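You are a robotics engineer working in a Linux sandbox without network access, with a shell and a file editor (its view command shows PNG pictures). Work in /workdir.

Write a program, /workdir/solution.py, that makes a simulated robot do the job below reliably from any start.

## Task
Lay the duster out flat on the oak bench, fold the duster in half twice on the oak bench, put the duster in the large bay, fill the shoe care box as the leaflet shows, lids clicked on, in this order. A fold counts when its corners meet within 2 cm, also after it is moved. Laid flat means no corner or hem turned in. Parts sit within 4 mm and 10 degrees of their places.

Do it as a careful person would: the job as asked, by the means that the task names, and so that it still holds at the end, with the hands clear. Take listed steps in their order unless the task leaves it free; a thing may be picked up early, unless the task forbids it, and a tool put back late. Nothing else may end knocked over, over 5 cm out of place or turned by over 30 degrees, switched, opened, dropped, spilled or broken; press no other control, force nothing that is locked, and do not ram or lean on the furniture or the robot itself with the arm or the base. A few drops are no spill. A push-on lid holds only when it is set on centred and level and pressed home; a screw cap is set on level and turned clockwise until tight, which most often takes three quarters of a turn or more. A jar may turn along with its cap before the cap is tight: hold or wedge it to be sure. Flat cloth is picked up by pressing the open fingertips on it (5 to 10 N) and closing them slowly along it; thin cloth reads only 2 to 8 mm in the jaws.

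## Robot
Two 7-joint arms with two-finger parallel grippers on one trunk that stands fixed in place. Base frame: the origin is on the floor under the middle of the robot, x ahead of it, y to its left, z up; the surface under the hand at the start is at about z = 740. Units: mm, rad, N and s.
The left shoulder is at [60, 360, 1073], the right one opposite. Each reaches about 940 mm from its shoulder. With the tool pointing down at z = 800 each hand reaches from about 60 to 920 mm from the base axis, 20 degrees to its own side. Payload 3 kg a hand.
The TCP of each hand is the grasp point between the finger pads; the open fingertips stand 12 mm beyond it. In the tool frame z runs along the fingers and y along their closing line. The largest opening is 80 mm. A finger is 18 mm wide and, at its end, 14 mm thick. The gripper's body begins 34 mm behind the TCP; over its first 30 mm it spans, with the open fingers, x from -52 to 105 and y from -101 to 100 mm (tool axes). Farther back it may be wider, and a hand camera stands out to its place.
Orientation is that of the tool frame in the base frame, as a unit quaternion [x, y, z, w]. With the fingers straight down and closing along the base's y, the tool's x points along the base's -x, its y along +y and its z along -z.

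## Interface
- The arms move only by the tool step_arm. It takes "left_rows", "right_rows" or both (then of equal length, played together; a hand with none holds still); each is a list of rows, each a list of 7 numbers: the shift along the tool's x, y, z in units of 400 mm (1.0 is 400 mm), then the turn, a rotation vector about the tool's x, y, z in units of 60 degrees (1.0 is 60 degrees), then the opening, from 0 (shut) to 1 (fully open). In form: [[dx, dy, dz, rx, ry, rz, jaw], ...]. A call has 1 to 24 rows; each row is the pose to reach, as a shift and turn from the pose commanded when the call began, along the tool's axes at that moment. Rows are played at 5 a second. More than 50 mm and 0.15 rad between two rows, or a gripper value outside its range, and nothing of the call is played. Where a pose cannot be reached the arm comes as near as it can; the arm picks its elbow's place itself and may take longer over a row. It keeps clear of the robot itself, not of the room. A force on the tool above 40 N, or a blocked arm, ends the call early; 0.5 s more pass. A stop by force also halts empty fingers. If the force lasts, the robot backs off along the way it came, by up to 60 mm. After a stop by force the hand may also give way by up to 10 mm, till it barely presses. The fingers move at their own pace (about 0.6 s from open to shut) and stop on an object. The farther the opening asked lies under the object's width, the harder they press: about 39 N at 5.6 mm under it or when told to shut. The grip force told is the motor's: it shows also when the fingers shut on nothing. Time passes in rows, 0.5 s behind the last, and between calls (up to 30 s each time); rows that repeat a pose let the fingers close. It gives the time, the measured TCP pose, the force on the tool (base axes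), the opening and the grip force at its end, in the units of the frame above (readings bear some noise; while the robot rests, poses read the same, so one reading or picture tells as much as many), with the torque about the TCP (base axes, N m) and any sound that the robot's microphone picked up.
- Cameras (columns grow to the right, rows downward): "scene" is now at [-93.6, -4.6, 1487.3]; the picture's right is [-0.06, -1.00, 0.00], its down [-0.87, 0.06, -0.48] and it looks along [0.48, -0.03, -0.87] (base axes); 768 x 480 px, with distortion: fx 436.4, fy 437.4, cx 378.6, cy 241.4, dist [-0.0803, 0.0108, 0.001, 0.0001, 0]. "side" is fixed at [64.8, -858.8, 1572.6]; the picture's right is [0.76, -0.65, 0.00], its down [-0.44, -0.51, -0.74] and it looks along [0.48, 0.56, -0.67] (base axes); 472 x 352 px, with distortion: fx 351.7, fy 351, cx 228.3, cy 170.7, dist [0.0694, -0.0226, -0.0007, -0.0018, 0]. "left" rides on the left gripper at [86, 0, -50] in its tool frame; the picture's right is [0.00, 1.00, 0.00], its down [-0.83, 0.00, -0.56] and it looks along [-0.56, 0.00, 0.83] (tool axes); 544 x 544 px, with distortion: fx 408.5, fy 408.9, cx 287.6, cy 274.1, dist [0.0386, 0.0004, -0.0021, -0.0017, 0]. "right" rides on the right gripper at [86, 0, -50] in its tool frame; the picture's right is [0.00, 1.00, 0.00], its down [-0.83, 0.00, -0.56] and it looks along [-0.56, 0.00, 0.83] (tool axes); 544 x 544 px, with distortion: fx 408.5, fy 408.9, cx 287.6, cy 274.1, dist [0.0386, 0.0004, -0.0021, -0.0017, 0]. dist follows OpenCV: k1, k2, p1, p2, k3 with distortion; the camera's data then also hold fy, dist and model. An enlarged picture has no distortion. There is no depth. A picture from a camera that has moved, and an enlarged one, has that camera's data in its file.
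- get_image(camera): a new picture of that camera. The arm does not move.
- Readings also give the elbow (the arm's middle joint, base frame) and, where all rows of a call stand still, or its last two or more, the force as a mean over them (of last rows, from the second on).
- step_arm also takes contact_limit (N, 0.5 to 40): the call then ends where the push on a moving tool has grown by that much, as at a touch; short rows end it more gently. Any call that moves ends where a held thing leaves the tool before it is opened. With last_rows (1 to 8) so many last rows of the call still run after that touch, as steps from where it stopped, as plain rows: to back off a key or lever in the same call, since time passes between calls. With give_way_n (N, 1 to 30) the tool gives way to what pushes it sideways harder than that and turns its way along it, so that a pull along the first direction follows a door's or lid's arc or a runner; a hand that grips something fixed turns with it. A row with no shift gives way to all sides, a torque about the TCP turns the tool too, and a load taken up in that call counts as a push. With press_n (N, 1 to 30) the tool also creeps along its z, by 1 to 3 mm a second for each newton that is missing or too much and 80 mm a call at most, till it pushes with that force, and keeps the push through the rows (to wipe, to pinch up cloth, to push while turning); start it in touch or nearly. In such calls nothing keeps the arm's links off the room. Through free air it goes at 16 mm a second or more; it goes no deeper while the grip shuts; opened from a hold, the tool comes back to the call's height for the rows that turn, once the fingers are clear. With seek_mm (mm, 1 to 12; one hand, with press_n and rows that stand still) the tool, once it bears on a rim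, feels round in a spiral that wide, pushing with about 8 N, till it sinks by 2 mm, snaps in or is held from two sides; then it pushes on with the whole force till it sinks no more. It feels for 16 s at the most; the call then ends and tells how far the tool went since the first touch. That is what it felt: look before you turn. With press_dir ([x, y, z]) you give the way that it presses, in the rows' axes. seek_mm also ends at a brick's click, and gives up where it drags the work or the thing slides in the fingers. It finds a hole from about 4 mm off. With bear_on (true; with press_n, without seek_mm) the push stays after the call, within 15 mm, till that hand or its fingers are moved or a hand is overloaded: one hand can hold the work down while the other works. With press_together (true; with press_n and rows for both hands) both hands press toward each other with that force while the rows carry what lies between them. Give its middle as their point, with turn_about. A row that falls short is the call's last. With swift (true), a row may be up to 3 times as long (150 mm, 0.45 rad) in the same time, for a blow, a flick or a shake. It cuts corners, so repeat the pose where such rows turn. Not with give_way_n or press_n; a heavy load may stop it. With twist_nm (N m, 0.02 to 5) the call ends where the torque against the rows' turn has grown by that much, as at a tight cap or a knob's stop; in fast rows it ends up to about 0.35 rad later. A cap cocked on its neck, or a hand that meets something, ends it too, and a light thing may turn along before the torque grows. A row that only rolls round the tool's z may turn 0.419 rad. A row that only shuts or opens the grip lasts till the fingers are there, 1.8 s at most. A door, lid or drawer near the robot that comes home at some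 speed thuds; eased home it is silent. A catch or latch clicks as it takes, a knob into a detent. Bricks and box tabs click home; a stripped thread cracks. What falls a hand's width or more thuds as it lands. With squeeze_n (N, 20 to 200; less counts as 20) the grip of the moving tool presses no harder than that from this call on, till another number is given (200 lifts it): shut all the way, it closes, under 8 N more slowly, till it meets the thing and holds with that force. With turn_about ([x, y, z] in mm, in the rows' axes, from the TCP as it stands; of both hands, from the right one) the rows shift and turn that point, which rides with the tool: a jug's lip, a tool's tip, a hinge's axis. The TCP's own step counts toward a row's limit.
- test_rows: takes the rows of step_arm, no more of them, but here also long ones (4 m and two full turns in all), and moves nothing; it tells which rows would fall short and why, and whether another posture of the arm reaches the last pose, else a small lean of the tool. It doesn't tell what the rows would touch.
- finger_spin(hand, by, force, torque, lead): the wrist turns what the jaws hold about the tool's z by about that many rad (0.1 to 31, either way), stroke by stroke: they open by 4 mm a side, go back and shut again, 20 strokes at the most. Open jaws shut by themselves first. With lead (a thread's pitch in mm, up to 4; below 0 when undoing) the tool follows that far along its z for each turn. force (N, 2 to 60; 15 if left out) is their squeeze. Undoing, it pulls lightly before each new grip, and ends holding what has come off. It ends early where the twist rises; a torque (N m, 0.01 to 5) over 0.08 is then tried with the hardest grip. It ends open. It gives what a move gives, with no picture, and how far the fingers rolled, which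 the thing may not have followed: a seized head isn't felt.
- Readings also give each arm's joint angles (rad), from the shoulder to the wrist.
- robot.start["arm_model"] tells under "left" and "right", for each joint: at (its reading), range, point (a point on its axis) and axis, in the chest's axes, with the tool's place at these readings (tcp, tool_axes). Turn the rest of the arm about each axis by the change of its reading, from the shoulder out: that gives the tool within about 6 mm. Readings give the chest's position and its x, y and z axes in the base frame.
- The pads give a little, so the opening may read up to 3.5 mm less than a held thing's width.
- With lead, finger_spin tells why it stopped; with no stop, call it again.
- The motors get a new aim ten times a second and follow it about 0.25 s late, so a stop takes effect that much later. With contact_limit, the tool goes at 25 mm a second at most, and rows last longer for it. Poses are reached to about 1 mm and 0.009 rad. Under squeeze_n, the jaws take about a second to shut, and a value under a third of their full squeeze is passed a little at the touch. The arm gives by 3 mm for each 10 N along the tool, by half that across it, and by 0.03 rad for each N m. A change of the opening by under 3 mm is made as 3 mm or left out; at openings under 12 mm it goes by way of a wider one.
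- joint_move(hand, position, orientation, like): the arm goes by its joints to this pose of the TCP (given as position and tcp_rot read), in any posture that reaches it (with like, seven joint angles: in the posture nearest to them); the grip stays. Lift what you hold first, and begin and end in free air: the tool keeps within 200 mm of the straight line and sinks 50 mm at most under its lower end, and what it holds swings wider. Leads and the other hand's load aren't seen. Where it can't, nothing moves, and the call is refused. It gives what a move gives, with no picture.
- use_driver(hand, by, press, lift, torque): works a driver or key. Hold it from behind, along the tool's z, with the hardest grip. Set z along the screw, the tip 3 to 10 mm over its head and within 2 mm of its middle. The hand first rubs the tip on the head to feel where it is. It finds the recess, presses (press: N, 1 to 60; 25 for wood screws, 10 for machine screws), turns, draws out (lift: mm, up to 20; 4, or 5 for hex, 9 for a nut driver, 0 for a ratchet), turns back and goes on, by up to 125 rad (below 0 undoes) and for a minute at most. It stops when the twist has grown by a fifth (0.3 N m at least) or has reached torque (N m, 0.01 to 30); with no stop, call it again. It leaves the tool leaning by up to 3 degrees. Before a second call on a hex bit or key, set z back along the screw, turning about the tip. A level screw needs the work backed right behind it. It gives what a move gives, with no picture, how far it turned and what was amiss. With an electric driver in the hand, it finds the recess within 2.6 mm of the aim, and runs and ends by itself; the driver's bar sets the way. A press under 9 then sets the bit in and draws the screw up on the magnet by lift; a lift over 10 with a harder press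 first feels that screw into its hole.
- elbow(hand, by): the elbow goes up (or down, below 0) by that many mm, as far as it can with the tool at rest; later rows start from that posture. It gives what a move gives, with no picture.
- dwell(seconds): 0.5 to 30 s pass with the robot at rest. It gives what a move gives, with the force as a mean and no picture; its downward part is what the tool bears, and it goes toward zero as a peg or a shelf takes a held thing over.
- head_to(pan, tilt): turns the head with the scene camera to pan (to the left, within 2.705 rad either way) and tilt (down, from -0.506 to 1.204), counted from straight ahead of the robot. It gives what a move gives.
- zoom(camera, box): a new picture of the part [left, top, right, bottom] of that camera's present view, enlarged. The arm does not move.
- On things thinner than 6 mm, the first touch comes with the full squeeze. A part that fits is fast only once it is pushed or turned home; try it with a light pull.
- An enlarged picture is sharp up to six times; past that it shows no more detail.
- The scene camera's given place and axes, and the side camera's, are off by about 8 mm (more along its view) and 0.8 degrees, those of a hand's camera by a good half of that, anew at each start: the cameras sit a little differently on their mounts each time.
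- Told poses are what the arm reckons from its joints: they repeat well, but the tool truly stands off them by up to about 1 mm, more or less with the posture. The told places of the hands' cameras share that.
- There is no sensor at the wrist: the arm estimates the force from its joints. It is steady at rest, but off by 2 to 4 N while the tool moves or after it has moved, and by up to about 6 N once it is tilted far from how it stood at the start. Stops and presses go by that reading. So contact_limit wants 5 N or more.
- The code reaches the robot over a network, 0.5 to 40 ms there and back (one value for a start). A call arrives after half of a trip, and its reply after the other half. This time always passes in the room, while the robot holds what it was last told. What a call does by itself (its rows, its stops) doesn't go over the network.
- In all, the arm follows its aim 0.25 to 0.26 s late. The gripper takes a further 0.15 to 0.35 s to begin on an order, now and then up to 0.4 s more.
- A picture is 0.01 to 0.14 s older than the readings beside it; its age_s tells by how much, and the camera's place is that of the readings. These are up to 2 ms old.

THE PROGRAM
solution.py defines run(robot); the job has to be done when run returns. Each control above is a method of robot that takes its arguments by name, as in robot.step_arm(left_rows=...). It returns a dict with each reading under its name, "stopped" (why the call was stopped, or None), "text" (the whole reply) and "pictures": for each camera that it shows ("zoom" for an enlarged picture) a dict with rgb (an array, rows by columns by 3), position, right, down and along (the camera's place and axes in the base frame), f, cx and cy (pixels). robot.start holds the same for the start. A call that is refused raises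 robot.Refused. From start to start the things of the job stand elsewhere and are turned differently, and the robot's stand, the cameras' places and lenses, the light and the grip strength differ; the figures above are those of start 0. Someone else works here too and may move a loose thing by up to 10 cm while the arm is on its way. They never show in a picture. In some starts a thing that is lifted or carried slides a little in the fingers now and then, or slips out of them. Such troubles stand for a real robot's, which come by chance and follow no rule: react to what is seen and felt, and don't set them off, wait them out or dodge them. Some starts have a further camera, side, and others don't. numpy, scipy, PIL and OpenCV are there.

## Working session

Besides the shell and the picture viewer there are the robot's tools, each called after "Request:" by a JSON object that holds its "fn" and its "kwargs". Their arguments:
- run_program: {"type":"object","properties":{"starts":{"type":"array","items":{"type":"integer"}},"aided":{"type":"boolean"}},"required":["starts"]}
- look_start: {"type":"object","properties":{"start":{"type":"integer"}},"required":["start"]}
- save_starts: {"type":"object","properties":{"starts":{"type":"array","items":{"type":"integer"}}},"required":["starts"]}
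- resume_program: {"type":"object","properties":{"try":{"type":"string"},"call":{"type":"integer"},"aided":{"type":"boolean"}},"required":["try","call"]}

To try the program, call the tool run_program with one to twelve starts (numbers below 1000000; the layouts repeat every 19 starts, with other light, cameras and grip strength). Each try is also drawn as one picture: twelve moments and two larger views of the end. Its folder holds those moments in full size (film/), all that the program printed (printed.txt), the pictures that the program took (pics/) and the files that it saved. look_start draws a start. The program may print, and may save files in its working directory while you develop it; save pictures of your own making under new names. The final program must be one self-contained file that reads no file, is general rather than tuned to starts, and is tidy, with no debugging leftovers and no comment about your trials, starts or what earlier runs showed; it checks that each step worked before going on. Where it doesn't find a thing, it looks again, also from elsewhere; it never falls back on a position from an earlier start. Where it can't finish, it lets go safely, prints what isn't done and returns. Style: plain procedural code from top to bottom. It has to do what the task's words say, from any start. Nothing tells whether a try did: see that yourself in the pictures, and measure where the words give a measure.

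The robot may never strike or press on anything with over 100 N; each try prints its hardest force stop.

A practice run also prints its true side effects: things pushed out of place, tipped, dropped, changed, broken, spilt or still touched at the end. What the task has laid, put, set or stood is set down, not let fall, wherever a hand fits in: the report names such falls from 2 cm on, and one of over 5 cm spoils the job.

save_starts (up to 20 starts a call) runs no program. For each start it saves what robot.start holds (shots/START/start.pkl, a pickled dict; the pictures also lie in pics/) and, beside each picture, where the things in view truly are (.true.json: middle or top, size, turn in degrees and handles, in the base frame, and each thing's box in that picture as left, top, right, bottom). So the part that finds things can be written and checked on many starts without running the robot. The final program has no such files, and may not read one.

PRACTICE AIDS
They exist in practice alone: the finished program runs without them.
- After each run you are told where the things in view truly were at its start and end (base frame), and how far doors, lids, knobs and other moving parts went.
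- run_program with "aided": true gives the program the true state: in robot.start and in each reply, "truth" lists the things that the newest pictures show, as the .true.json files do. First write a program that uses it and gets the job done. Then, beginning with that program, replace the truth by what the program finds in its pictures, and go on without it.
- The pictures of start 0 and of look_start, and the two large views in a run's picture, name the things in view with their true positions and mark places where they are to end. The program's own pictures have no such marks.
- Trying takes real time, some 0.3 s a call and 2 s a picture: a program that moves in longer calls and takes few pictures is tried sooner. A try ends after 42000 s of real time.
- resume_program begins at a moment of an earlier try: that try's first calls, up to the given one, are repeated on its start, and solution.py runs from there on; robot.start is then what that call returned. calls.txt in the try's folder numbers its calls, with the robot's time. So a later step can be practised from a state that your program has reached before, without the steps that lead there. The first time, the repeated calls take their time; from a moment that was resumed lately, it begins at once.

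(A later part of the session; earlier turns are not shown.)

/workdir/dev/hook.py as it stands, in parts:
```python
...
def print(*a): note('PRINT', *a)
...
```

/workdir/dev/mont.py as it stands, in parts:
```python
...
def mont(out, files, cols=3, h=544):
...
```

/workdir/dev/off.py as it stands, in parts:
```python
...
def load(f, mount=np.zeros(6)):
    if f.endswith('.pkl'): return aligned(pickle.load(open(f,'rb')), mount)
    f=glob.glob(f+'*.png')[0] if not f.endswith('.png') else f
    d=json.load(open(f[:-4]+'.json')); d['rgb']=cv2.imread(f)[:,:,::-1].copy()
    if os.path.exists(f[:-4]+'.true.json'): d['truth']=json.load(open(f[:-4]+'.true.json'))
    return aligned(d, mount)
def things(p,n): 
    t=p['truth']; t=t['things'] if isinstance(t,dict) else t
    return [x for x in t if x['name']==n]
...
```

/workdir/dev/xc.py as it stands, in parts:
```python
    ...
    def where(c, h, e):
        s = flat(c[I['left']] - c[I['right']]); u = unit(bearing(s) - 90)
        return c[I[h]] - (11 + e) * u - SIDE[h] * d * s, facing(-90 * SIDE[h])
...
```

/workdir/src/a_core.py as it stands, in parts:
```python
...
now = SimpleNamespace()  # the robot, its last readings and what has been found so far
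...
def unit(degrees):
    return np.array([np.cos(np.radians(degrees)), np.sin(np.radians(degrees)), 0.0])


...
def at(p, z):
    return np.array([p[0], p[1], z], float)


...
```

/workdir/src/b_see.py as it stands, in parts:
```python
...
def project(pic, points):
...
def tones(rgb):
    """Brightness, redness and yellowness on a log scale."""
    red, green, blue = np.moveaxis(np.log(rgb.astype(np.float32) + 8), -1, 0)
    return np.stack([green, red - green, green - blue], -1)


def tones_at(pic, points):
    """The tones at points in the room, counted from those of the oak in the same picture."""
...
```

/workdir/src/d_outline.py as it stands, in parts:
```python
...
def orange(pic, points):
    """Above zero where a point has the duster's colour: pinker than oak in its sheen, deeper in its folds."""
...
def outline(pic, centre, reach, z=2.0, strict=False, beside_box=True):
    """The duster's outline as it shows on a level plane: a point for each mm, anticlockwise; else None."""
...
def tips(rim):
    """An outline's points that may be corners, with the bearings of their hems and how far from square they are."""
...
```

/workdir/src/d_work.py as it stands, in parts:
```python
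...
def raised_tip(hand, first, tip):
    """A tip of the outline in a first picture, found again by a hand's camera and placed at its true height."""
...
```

```bash
cd /workdir; ls runs/070_start513 runs/070_start513/pics | head -80 | tr '\n' ' '; cat dev/pics.py
```

```text
runs/070_start513: calls.txt film film.png log.txt my_029s.pkl my_032l.pkl my_038s.pkl my_041r.pkl my_058s.pkl my_059s.pkl my_062l.pkl my_068s.pkl my_071r.pkl my_089s.pkl my_090s.pkl my_093l.pkl my_099s.pkl my_101s.pkl my_103s.pkl my_110s.pkl my_112s.pkl my_113s.pkl my_116l.pkl my_122s.pkl my_124s.pkl my_127r.pkl my_137s.pkl pics printed.txt solution.py  runs/070_start513/pics: 000_left.json 000_left.png 000_right.json 000_right.png 000_scene.json 000_scene.png 000_side.json 000_side.png 003_scene.json 003_scene.png 004_zoom.json 004_zoom.png 005_zoom.json 005_zoom.png 008_left.json 008_left.png 009_right.json 009_right.png 011_left.json 011_left.png 012_right.json 012_right.png 014_left.json 014_left.png 015_right.json 015_right.png 018_left.json 018_left.png 019_right.json 019_right.png 021_left.json 021_left.png 022_right.json 022_right.png 024_left.json 024_left.png 025_right.json 025_right.png 030_scene.json 030_scene.png 031_zoom.json 031_zoom.png 032_zoom.json 032_zoom.png 037_left.json 037_left.png 044_zoom.json # usage: pics.py px cols run_start:name,name ...   (names like 045l; a bare letter or * pattern is globbed)
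exec(open('/workdir/dev/off.py').read())
W, cols = int(sys.argv[1]), int(sys.argv[2]); ims = []
for arg in sys.argv[3:]:
    d, names = arg.split(':'); run, k = d.split('_'); fs = sorted(glob.glob(f'runs/{run}_start{k}/my_*.pkl'))
    sel = []
    for n in names.split(','):
        if '~' in n: a, b = n.split('~'); sel += fs[int(a or 0):int(b) if b else None]
        else: sel.append(fs[int(n)] if int(n) < len(fs) else None)
    for f in sel:
        if f is None: ims.append(np.zeros((W, W, 3), np.uint8)); continue
        p = load(f); t = things(p, 'duster') if p.get('truth') else []; im = p['rgb'][:, :, ::-1].copy()
        if im.shape[0] != im.shape[1]:
            if t:
                uv = project(p, np.array(t[0]['own_corners'] + t[0]['corners'])); (x0, y0), (x1, y1) = uv.min(0), uv.max(0)
                s = int(max(x1 - x0, y1 - y0) + 60); im = cv2.getRectSubPix(im, (s, s), (float(x0 + x1) / 2, float(y0 + y1) / 2))
            else: im = im[:, 144:624]
        im = cv2.resize(im, (W, W), interpolation=cv2.INTER_AREA if im.shape[0] > W else cv2.INTER_CUBIC)
        cv2.putText(im, f'{k}:{fs.index(f)}:{f[-8:-4]}', (3, 14), 0, 0.5, (255, 255, 0), 1, cv2.LINE_AA); ims.append(im)
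mont('tmp/m.png', ims, cols, W)
```

```bash
cd /workdir; for r in 06[0-9] 070; do for d in runs/${r}_start*; do [ -f $d/log.txt ] || continue; s=$(grep -m1 -o 'corner tip.*' $d/log.txt | cut -c11-120); sp=$(grep -o 'span [0-9.]*' $d/log.txt | tr '\n' ' '); echo "${d:5} $s $sp"; done; done | awk '{print}' | tail -75
```

```text
064_start410  [0.76,145.4,127.3,-175.5] [1.2,135.0] [503.6,-175.5,757.6] true-est [c0[0,-1,-1]] span 261.2 
064_start411  [1.3,147.0,128.8,-174.3] [1.4,136.8] [502.8,-224.6,759.0] true-est [c0[1,-2,-2]] span 259.1 
064_start414  [2.6,141.3,116.8,-176.1] [2.1,132.3] [650.6,-74.2,758.7] true-est [c0[3,-3,-2]] span 257.8 
065_start418  [2.2,146.8,127.4,-171.5] [2.1,135.6] [503.0,-123.9,757.7] true-est [c0[1,-3,-1]] span 258.2 
065_start419  [1.1,146.7,133.0,-172.4] [1.4,133.2] [603.9,-225.3,757.6] true-est [c0[0,-2,-1]] span 261.8 
065_start420  [2.7,146.5,131.8,-174.6] [1.8,134.5] [604.2,-23.6,755.8] true-est [c0[0,-3,1]] span 264.1 
065_start421  [2.9,146.2,132.6,-173.9] [1.4,132.9] [603.1,-123.4,757.8] true-est [c0[1,-4,-1]] span 260.1 
065_start422  [3.8,147.2,132.3,-173.5] [0.76,135.0] [551.9,-72.6,758.7] true-est [c0[2,-4,-2]] span 263.1 
065_start423  [3.8,147.0,131.0,-173.5] [1.3,135.3] [554.3,-24.7,756.7] true-est [c0[0,-2,0]] span 266.0 
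065_start424  [4.9,146.8,131.0,-175.5] [1.5,135.9] [502.3,-72.9,757.9] true-est [c0[2,-4,-1]] span 262.0 
065_start425  [3.3,146.9,128.4,-173.0] [1.5,136.2] [501.8,-121.9,759.5] true-est [c0[2,-5,-3]] span 263.1 
065_start427  [3.7,148.7,131.4,-168.9] [1.9,136.2] [550.4,-21.1,758.6] true-est [c0[4,-6,-2]] span 255.2 span 227.2 span 259.0 
065_start429  [3.3,146.5,129.4,-175.5] [1.1,136.0] [504.9,-172.6,758.3] true-est [c0[-1,-4,-1]] span 258.4 
065_start430  [3.6,145.9,128.4,-172.7] [1.6,134.0] [504.8,-223.6,757.4] true-est [c0[-1,-3,0]] span 257.2 
065_start433  [1.7,145.0,124.5,-171.5] [1.9,133.5] [651.9,-74.2,758.0] true-est [c0[2,-3,-1]] span 257.6 
066_start437  [4.2,146.9,128.4,-171.0] [1.5,135.0] [503.4,-122.1,758.3] true-est [c0[1,-5,-1]] span 261.8 
066_start438  [1.1,145.4,131.0,-174.5] [1.6,132.6] [604.6,-225.4,756.9] true-est [c0[-1,-2,0]] span 260.4 
066_start439  [3.2,147.5,131.2,-173.3] [1.7,136.0] [602.9,-22.0,758.0] true-est [c0[1,-5,-1]] span 252.3 
066_start440  
066_start441  [12.0,134.5,89.1,-180.0] [1.3,134.5] [567.8,-80.0,742.0] true-est [c0[-14,3,15]] span 237.3 span 236.5 span 246.0 
066_start442  [5.4,148.0,131.9,-169.9] [1.5,134.9] [551.6,-20.3,758.0] true-est [c0[2,-7,-1]] span 259.7 
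066_start443  [2.3,147.3,128.8,-173.4] [1.0,136.9] [504.4,-74.7,757.3] true-est [c0[0,-2,0]] span 263.7 
066_start444  [1.5,146.9,129.5,-173.3] [0.99,135.7] [504.1,-125.1,756.9] true-est [c0[0,-2,0]] span 266.2 
066_start446  [3.1,146.2,129.9,-175.6] [1.4,135.3] [552.4,-23.2,758.8] true-est [c0[2,-4,-2]] span 262.6 
066_start448  [1.6,144.0,124.6,-173.8] [1.9,132.6] [502.2,-176.2,758.9] true-est [c0[2,-1,-2]] span 259.1 
066_start449  [2.3,146.8,128.4,-174.2] [1.8,136.5] [504.8,-223.9,757.8] true-est [c0[-1,-3,-1]] span 259.3 
066_start452  [4.4,146.6,133.5,-171.5] [1.7,132.1] [654.1,-72.3,756.7] true-est [c0[0,-5,0]] span 260.2 
067_start456  [1.3,147.3,128.0,-172.4] [1.5,136.8] [503.3,-124.6,757.6] true-est [c0[1,-2,-1]] span 260.0 
067_start457  [1.9,144.5,129.2,-174.8] [1.7,131.7] [604.6,-225.0,756.9] true-est [c0[-1,-2,0]] span 258.2 
067_start458  [3.8,146.2,128.4,-172.7] [2.0,134.5] [601.7,-22.3,756.9] true-est [c0[2,-5,0]] span 254.8 
067_start459  [3.9,144.6,127.8,-172.1] [1.6,131.3] [604.6,-123.7,756.2] true-est [c0[-1,-3,1]] span 265.1 
067_start460  [3.0,146.3,128.2,-176.2] [1.4,136.5] [554.7,-74.2,756.4] true-est [c0[-1,-3,1]] span 260.6 
067_start461  [5.8,146.4,130.1,-173.5] [2.0,134.6] [553.3,-21.9,757.7] true-est [c0[1,-5,-1]] span 258.4 
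067_start462  [3.5,146.4,127.8,-175.1] [1.1,136.5] [503.8,-72.7,757.5] true-est [c0[0,-4,-1]] span 261.7 
067_start463  [1.6,148.9,131.7,-173.4] [1.4,138.6] [504.7,-125.6,756.4] true-est [c0[-1,-1,1]] span 266.7 
067_start465  [3.4,146.0,125.9,-172.1] [1.5,135.1] [552.3,-26.2,758.0] true-est [c0[2,-1,-1]] span 260.1 
067_start467  [4.8,146.1,131.0,-173.7] [1.1,133.5] [504.4,-172.9,756.0] true-est [c0[0,-4,1]] span 263.3 
067_start468  [1.5,146.5,128.3,-175.0] [1.4,136.3] [504.9,-224.8,757.3] true-est [c0[-1,-2,0]] span 260.9 
067_start471  [4.3,147.1,133.1,-171.7] [1.8,133.4] [654.4,-72.9,757.2] true-est [c0[0,-4,0]] span 259.1 
068_start475  [6.0,147.9,129.9,-171.9] [1.5,136.8] [502.3,-121.4,759.4] true-est [c0[2,-6,-2]] span 260.8 
068_start476  [4.1,145.0,127.0,-174.2] [1.7,133.5] [604.5,-222.7,756.8] true-est [c0[0,-4,0]] span 260.6 
068_start477  [4.7,146.7,131.2,-172.3] [2.2,134.1] [603.7,-22.5,757.7] true-est [c0[0,-4,-1]] span 263.0 
068_start478  [0.48,146.0,129.7,-175.5] [1.6,134.8] [603.5,-125.8,758.4] true-est [c0[0,-1,-1]] span 261.0 
068_start479  [1.7,147.0,127.8,-173.6] [1.6,137.0] [552.5,-74.8,758.4] true-est [c0[2,-2,-1]] span 258.6 
068_start480  [2.1,148.1,130.8,-173.0] [2.1,137.4] [552.0,-24.3,759.1] true-est [c0[2,-3,-2]] span 257.4 
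068_start481  [10.8,147.7,106.5,-151.3] [1.9,137.8] [499.4,-64.0,762.0] true-est [c0[5,-13,-5]] span 257.4 span 228.8 span 235.1 span 292.0 
068_start482  [3.2,147.3,128.4,-172.5] [2.0,136.7] [502.2,-121.7,759.1] true-est [c0[2,-5,-2]] span 262.7 
068_start484  [3.9,146.6,128.3,-172.4] [1.7,135.1] [552.6,-22.7,758.4] true-est [c0[1,-4,-1]] span 263.6 
068_start486  [3.2,146.8,128.4,-173.2] [1.2,136.0] [504.1,-172.8,758.6] true-est [c0[0,-4,-2]] span 261.0 
068_start487  [1.7,145.2,124.0,-172.8] [1.7,134.8] [503.4,-225.9,757.6] true-est [c0[1,-1,-1]] span 265.8 
068_start490  [5.4,145.4,128.5,-173.1] [1.9,133.2] [653.9,-71.3,756.7] true-est [c0[0,-6,0]] span 255.6 
069_start494  [1.3,146.6,128.1,-175.1] [2.0,136.7] [504.6,-125.7,756.6] true-est [c0[-1,-1,0]] span 261.9 
069_start495  [0.94,145.9,131.2,-174.0] [1.3,133.1] [604.3,-226.0,757.2] true-est [c0[0,-1,0]] span 262.6 
069_start496  [5.9,146.6,132.5,-173.5] [1.8,133.8] [603.5,-21.6,758.4] true-est [c0[1,-5,-1]] span 256.9 
069_start497  [2.2,145.4,128.7,-173.6] [1.4,133.2] [603.0,-123.2,758.3] true-est [c0[1,-4,-1]] span 256.3 
069_start498  [1.7,145.6,127.5,-175.2] [1.4,135.0] [555.6,-76.8,757.0] true-est [c0[-2,0,0]] span 266.2 
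069_start499  [2.6,147.2,130.4,-172.2] [1.3,135.3] [551.6,-23.8,758.5] true-est [c0[2,-3,-1]] span 262.0 
069_start500  [2.2,146.0,127.3,-174.3] [1.2,135.4] [503.2,-75.3,757.7] true-est [c0[1,-2,-1]] span 263.5 
069_start501  [4.9,146.9,129.5,-172.1] [0.52,135.0] [504.0,-123.7,756.3] true-est [c0[0,-3,1]] span 262.9 
069_start503  [3.2,147.3,129.3,-172.8] [1.7,136.3] [552.9,-24.0,758.0] true-est [c0[1,-3,-1]] span 262.2 
069_start505  [4.6,147.5,129.4,-173.2] [2.2,136.9] [503.7,-170.8,757.7] true-est [c0[0,-6,-1]] span 261.4 
069_start506  [2.7,146.1,129.4,-175.4] [0.78,135.2] [503.0,-222.1,759.1] true-est [c0[1,-5,-2]] span 259.4 
069_start509  [0.84,144.8,125.2,-169.6] [2.3,131.7] [651.3,-75.7,757.5] true-est [c0[3,-1,-1]] span 255.9 
070_start513  [10.0,132.3,91.7,165.4] [2.4,135.9] [490.5,-119.3,767.0] true-est [c0[13,-8,-10]] span 238.1 span 223.0 
070_start514  [1.2,144.8,129.9,-174.5] [1.3,131.8] [603.8,-225.4,757.9] true-est [c0[0,-2,-1]] span 263.4 
070_start515  [4.0,146.0,128.4,-174.3] [2.2,135.0] [603.4,-22.2,757.7] true-est [c0[1,-5,-1]] span 260.4 
070_start516  [2.2,144.3,125.5,-174.4] [1.3,133.1] [605.2,-123.9,757.7] true-est [c0[-1,-3,-1]] span 256.6 
070_start517  [3.6,146.7,133.4,-173.1] [1.5,133.2] [553.1,-75.1,756.7] true-est [c0[1,-2,0]] span 259.0 
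070_start518  [1.6,147.0,132.5,-174.7] [1.2,135.1] [554.5,-25.8,758.2] true-est [c0[0,-1,-1]] span 257.1 
070_start519  [8.3,134.5,103.7,161.7] [1.8,136.3] [500.1,-67.4,759.7] true-est [c0[4,-10,-3]] span 261.1 
070_start520  [4.3,148.1,132.2,-171.5] [2.0,135.9] [501.7,-121.9,758.6] true-est [c0[2,-5,-2]] span 261.3 
070_start522  [2.7,147.0,128.7,-173.8] [1.3,136.5] [552.0,-24.4,758.3] true-est [c0[2,-3,-1]] span 258.7 
070_start524  [10.5,129.4,106.2,141.4] [0.86,135.0] [498.3,-163.7,762.7] true-est [c0[6,-13,-6]] span 235.8 
070_start525  [3.4,146.2,128.3,-173.5] [0.73,134.9] [504.5,-222.0,757.4] true-est [c0[-1,-5,0]] span 261.0 
070_start528  [3.1,146.8,132.6,-171.5] [1.5,133.0] [651.7,-73.5,757.7] true-est [c0[2,-3,-1]] span 261.6 
```

```bash
cd /workdir; cat dev/off.py; cat > tmp/t1.py <<'EOF'
exec(open('/workdir/dev/off.py').read())
ims=[]
for d in ['066_start441','068_start481','070_start513','070_start519','070_start524','070_start514']:
    fs = sorted(glob.glob(f'runs/{d}/my_*.pkl'))
    s = load(fs[0]); l = load([f for f in fs if f.endswith('l.pkl')][0])
    c = np.array(things(l,'duster')[0]['own_corners'])[0]
    now.box = np.array([0,-2000,740,0.])
    rim = outline(l, c, 110)
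    im = l['rgb'][:,:,::-1].copy()
    for u in project(l, rim): cv2.circle(im, (int(u[0]), int(u[1])), 0, (255,0,0), 1)
    u = project(l, c); cv2.circle(im, (int(u[0]), int(u[1])), 4, (0,255,0), 1)
    cv2.putText(im, d, (3,14), 0, 0.5, (255,255,0), 1)
    ims.append(im)
mont('tmp/m.png', ims, 3, 500)
EOF
python3 tmp/t1.py
```

```text
import os, sys, glob, pickle, json, re, time
os.chdir('/workdir')
for _f in sorted(glob.glob('src/[a-e]_*.py')): exec(open(_f).read())
sys.path.insert(0,'dev'); from mont import mont
np.set_printoptions(precision=2, suppress=True, linewidth=200)
def note(*a, **k): pass
def load(f, mount=np.zeros(6)):
    if f.endswith('.pkl'): return aligned(pickle.load(open(f,'rb')), mount)
    f=glob.glob(f+'*.png')[0] if not f.endswith('.png') else f
    d=json.load(open(f[:-4]+'.json')); d['rgb']=cv2.imread(f)[:,:,::-1].copy()
    if os.path.exists(f[:-4]+'.true.json'): d['truth']=json.load(open(f[:-4]+'.true.json'))
    return aligned(d, mount)
def things(p,n): 
    t=p['truth']; t=t['things'] if isinstance(t,dict) else t
    return [x for x in t if x['name']==n]
def draw(pic, items, crop=None, k=2):
    im=cv2.resize(pic['rgb'][:,:,::-1],None,fx=k,fy=k,interpolation=cv2.INTER_CUBIC); al=[]
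    for model,pose in items:
        uv=(project(pic,placed(model[:,:3],pose))+.5)*k-.5; al.append(uv)
        for u,v in uv: cv2.circle(im,(int(round(u*8)),int(round(v*8))),9,(0,255,0),-1,cv2.LINE_AA,3)
    if crop:
        al=np.vstack(al); c=(al.min(0)+al.max(0))/2; s=int((al.max(0)-al.min(0)).max()+crop)
        im=cv2.getRectSubPix(im,(s,s),tuple(map(float,c)))
    return im
def radial(pic, pose, rs, blur=0.8):
    return np.array([np.sqrt(edge_strength(pic, ring(r,0,n=120), pose, blur)[0]).mean() for r in rs])
def peaks(xs, v): return [(round(float(xs[i]),2), round(float(v[i]),2)) for i in range(1,len(v)-1) if v[i]>v[i-1] and v[i]>=v[i+1] and v[i]>0.15]
NAME={'tin':'polish tin','lid':'polish lid','brush':'shining brush','dauber':'polish dauber'}
```

View /workdir/tmp/m.png

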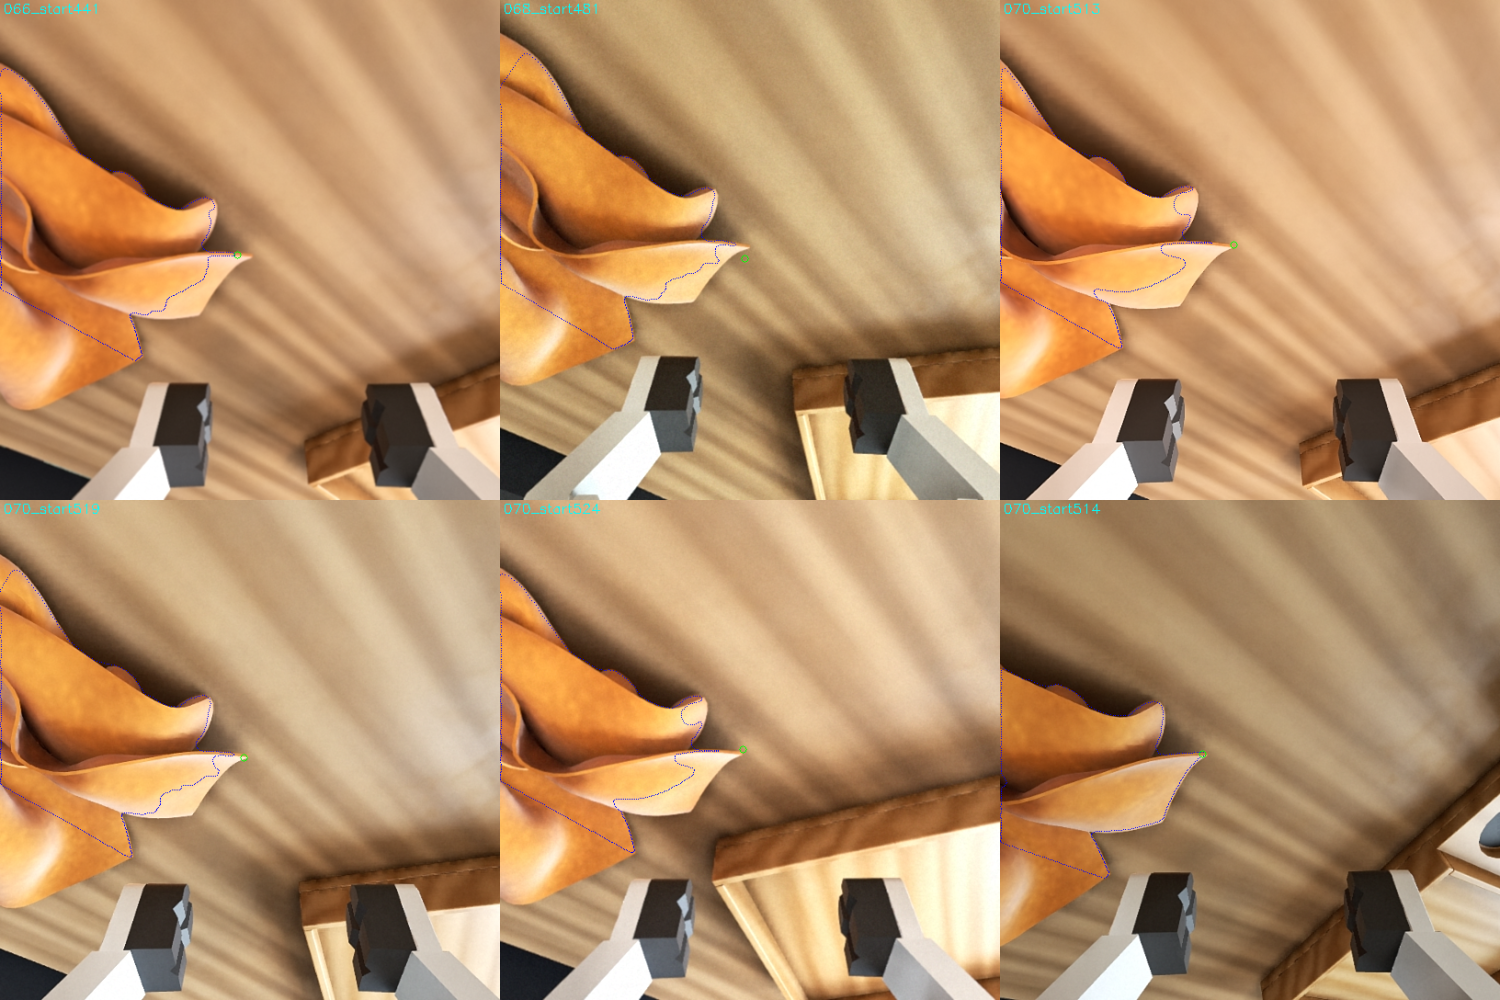

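```bash
cd /workdir; cat > tmp/t2.py <<'EOF'
exec(open('/workdir/dev/off.py').read())
for d,uv in [('066_start441',[(215,290),(235,265),(200,305)]),('068_start481',[(205,275),(230,255),(190,290)]),('070_start513',[(195,275),(215,255),(170,295)]),('070_start519',[(205,290),(230,265),(185,305)]),('070_start524',[(205,285),(225,260),(180,305)]),('070_start514',[(165,300),(190,270),(145,320)])]:
    fs = sorted(glob.glob(f'runs/{d}/my_*.pkl'))
    l = load([f for f in fs if f.endswith('l.pkl')][0])
    tones_at(l, np.array([[500,0,740.]]))
    T = tones(cv2.GaussianBlur(l['rgb'],(0,0),1.5)) - l['oak']
    print(d, 'oak', l['oak'])
    for u,v in uv+[(300,270),(260,300),(400,200),(300,100)]:
        u,v=int(u*544/500),int(v*544/500)
        b,r,y=T[v,u]
        print('   ', l['rgb'][v,u], T[v,u], 'sheen %.3f' % (r-0.2*y+0.25*b-0.045), 'R %.2f' % (b+r+l['oak'][:2].sum()))
EOF
python3 tmp/t2.py
```

```text
066_start441 oak [5.1  0.24 0.3 ]
    [237 186 136] [0.08 0.   0.02] sheen -0.027 R 5.42
    [255 211 174] [ 0.22 -0.05 -0.11] sheen -0.015 R 5.51
    [255 206 141] [ 0.27 -0.04  0.06] sheen -0.025 R 5.57
    [199 153 111] [-0.02  0.01  0.  ] sheen -0.036 R 5.33
    [209 164 120] [ 0.04 -0.   -0.  ] sheen -0.038 R 5.38
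    [222 183 145] [ 0.15 -0.06 -0.07] sheen -0.048 R 5.43
    [196 150 108] [-0.03  0.02  0.01] sheen -0.037 R 5.32
068_start481 oak [5.15 0.17 0.31]
    [252 218 157] [ 0.29 -0.04  0.  ] sheen -0.010 R 5.57
    [255 227 182] [ 0.28 -0.05 -0.11] sheen -0.004 R 5.55
    [255 218 152] [ 0.29 -0.03  0.04] sheen -0.015 R 5.57
    [195 158 111] [-0.04  0.03  0.01] sheen -0.030 R 5.31
    [210 172 125] [ 0.05  0.01 -0.  ] sheen -0.026 R 5.37
    [224 199 156] [ 0.19 -0.07 -0.07] sheen -0.049 R 5.44
    [196 160 117] [-0.03  0.01 -0.01] sheen -0.036 R 5.30
070_start513 oak [5.18 0.23 0.3 ]
    [255 221 159] [ 0.25 -0.09  0.02] sheen -0.073 R 5.57
    [255 223 183] [ 0.25 -0.1  -0.11] sheen -0.056 R 5.56
    [255 215 152] [ 0.23 -0.07  0.04] sheen -0.062 R 5.57
    [200 151 106] [-0.11  0.04  0.03] sheen -0.035 R 5.34
    [212 162 114] [-0.04  0.03  0.03] sheen -0.034 R 5.39
    [238 199 161] [ 0.15 -0.06 -0.1 ] sheen -0.045 R 5.50
    [214 167 121] [-0.01  0.01  0.01] sheen -0.038 R 5.41
070_start519 oak [5.18 0.16 0.25]
    [255 222 173] [ 0.26 -0.03 -0.01] sheen -0.008 R 5.56
    [255 231 204] [ 0.2  -0.04 -0.11] sheen -0.016 R 5.49
    [255 219 165] [ 0.25 -0.02  0.02] sheen -0.003 R 5.57
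    [187 154 117] [-0.09  0.02  0.01] sheen -0.045 R 5.27
    [196 161 124] [-0.05  0.02  0.01] sheen -0.035 R 5.31
    [219 196 166] [ 0.15 -0.06 -0.08] sheen -0.050 R 5.42
    [197 166 127] [-0.02  0.01  0.01] sheen -0.042 R 5.33
070_start524 oak [5.2  0.19 0.27]
    [255 216 159] [ 0.14 -0.01  0.03] sheen -0.027 R 5.51
    [254 242 215] [ 0.32 -0.14 -0.15] sheen -0.074 R 5.57
    [255 216 154] [ 0.21 -0.02  0.06] sheen -0.029 R 5.57
    [158 113  75] [-0.39  0.13  0.11] sheen -0.037 R 5.12
    [136  94  61] [-0.55  0.15  0.11] sheen -0.053 R 4.98
    [232 201 162] [ 0.14 -0.05 -0.07] sheen -0.042 R 5.48
    [215 177 137] [ 0.02  0.   -0.02] sheen -0.035 R 5.41
070_start514 oak [4.95 0.19 0.29]
    [230 183 126] [0.3  0.03 0.07] sheen 0.047 R 5.47
    [211 174 135] [ 0.13  0.02 -0.03] sheen 0.010 R 5.29
    [227 180 126] [0.3  0.02 0.05] sheen 0.043 R 5.46
    [163 134 100] [ 0.01 -0.01 -0.02] sheen -0.044 R 5.15
    [157 123  89] [-0.07  0.03  0.02] sheen -0.033 R 5.10
    [180 158 133] [ 0.16 -0.07 -0.12] sheen -0.046 R 5.24
    [189 164 123] [ 0.19 -0.05 -0.02] sheen -0.041 R 5.28
```

```bash
cd /workdir; cat > tmp/t3.py <<'EOF'
exec(open('/workdir/dev/off.py').read())
def note_keep(*a): pass
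def note_corner(*a): pass
def _fmt(x): return ''
raw = lambda f: pickle.load(open(f,'rb'))
old_mask = cloth_mask
def new_mask(pic, points, strict):
    score = orange(pic, points)
    mask = ndimage.gaussian_filter(np.minimum(score, 0.06), 0.8) > 0
    if not strict or mask.sum() < 2500:
        return mask
    score, colours = ndimage.gaussian_filter(score, 1.0), cv2.GaussianBlur(tones_at(pic, points), (0, 0), 0.7)
    sure = ndimage.binary_erosion(score > 0.35 * np.percentile(score[mask], 70), iterations=2)
    glare = ndimage.binary_dilation(colours[..., 0] + colours[..., 1] + pic['oak'][:2].sum() > 5.5, iterations=3) & (ndimage.distance_transform_edt(~sure) < 30)
    seeds = np.where(sure, 2, ndimage.binary_erosion((score < -0.01) & ~glare, border_value=1)).astype(np.int32)
    return cv2.watershed(np.clip(colours * [50, 260, 120] + [128, 60, 80], 0, 255).astype(np.uint8), seeds) == 2
_outline = outline
res=[]
for d in sorted(sum([glob.glob('runs/%s_start*'%r) for r in sys.argv[1:]],[])):
    try:
        t=open(d+'/log.txt').read(); now.box=np.array(json.loads(re.search(r'found (\[.*?\])',t).group(1)))
    except Exception: continue
    fs = sorted(glob.glob(d+'/my_*.pkl')); out=d[5:]
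    for cam,way,ci in (('l',-45,0),('r',-105,3)):
        i=[k for k,f in enumerate(fs) if f.endswith(cam+'.pkl')][0]
        s,h=raw(fs[i-1]),raw(fs[i]); c=np.array(things(h,'duster')[0]['own_corners'],float)
        for mode in (0,1):
            cloth_mask = new_mask if mode else old_mask
            outline=_outline
            rim=outline(s, at(c.mean(0),740), 240)
            found=[tip for tip in tips(rim) if tip.flaw<6] or tips(rim)
            tip=max(found,key=lambda tip: tip.at@unit(way)-5*tip.flaw)
            picture=lambda hand: h
            outline=lambda pic,p,r: _outline(pic,p,r,strict=bool(mode))
            b=raised_tip('left',s,tip)
            e=c[ci]-b.at; out+=' %s%d [%3d %3d %3d] in%4d h%4d'%(cam,mode,*e.round(),b.inward,b.hems[0])
            res.append([cam=='r',mode,*e,b.inward,b.hems[0]])
    r=np.array(res[-4:])
    if np.abs(r[:,2:4]).max()>7: print(out,flush=True)
res=np.array(res)
for cam in (0,1):
    for mode in (0,1):
        r=res[(res[:,0]==cam)&(res[:,1]==mode)][:,2:]; print(cam,mode,len(r),np.median(r,0),r.std(0))
EOF
python3 tmp/t3.py 064 065 066 067 068 069 070
```

```text
Traceback (most recent call last):
  File "/workdir/tmp/t3.py", line 25, in <module>
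    i=[k for k,f in enumerate(fs) if f.endswith(cam+'.pkl')][0]
      ~~~~~~~~~~~~~~~~~~~~~~~~~~~~~~~~~~~~~~~~~~~~~~~~~~~~~~^^^
IndexError: list index out of range
```

```bash
cd /workdir; sed -i "s|        i=\[k for k,f in enumerate(fs) if f.endswith(cam+'.pkl')\]\[0\]|        i=([k for k,f in enumerate(fs) if f.endswith(cam+'.pkl')]+[None])[0]\n        if i is None: continue|" tmp/t3.py; python3 tmp/t3.py 064 065 066 067 068 069 070
```

```text
064_start401 l0 [  6 -10  -5] in 130 h 106 l1 [  4  -2  -4] in 145 h 126
066_start441 l0 [-13   2  15] in 134 h  86 l1 [  1  -4  -1] in 146 h 131 r0 [  0   3  -1] in  74 h  28 r1 [  1   2  -1] in  74 h  28
068_start481 l0 [  5 -12  -5] in 143 h 101 l1 [  1  -5  -3] in 146 h 128 r0 [ -1   1  -1] in 106 h  56 r1 [ -1   0  -1] in 106 h  56
070_start513 l0 [ 15  -8 -10] in 127 h  79 l1 [  2  -2  -1] in 145 h 128 r0 [  2   2  -3] in 104 h  55 r1 [  2   1  -4] in 105 h  56
070_start517 l0 [  1  -2  -1] in 146 h 129 l1 [-14   2  15] in 135 h  89 r0 [  2   2  -3] in 106 h  58 r1 [  2   1  -5] in 107 h  58
070_start519 l0 [  4 -11  -3] in 142 h 105 l1 [  1  -5  -1] in 147 h 128 r0 [  0   2  -1] in 109 h  63 r1 [  1   2  -2] in 110 h  63
070_start524 l0 [  6 -13  -6] in 127 h 100 l1 [  3  -5  -3] in 146 h 129 r0 [ -1   0  -3] in 111 h  62 r1 [  0   0  -4] in 111 h  61
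0 0 82 [  0.71  -3.42  -0.74 146.32 129.03] [2.68 2.42 2.39 3.76 9.19]
0 1 82 [  2.05  -3.6   -2.56 146.12 128.17] [2.03 1.59 2.15 1.64 5.19]
1 0 81 [  0.09   1.03  -1.29 109.58  60.36] [1.22 1.06 0.87 7.15 6.78]
1 1 81 [  0.56   0.04  -2.49 108.83  60.35] [1.25 1.09 1.3  7.12 6.86]
```

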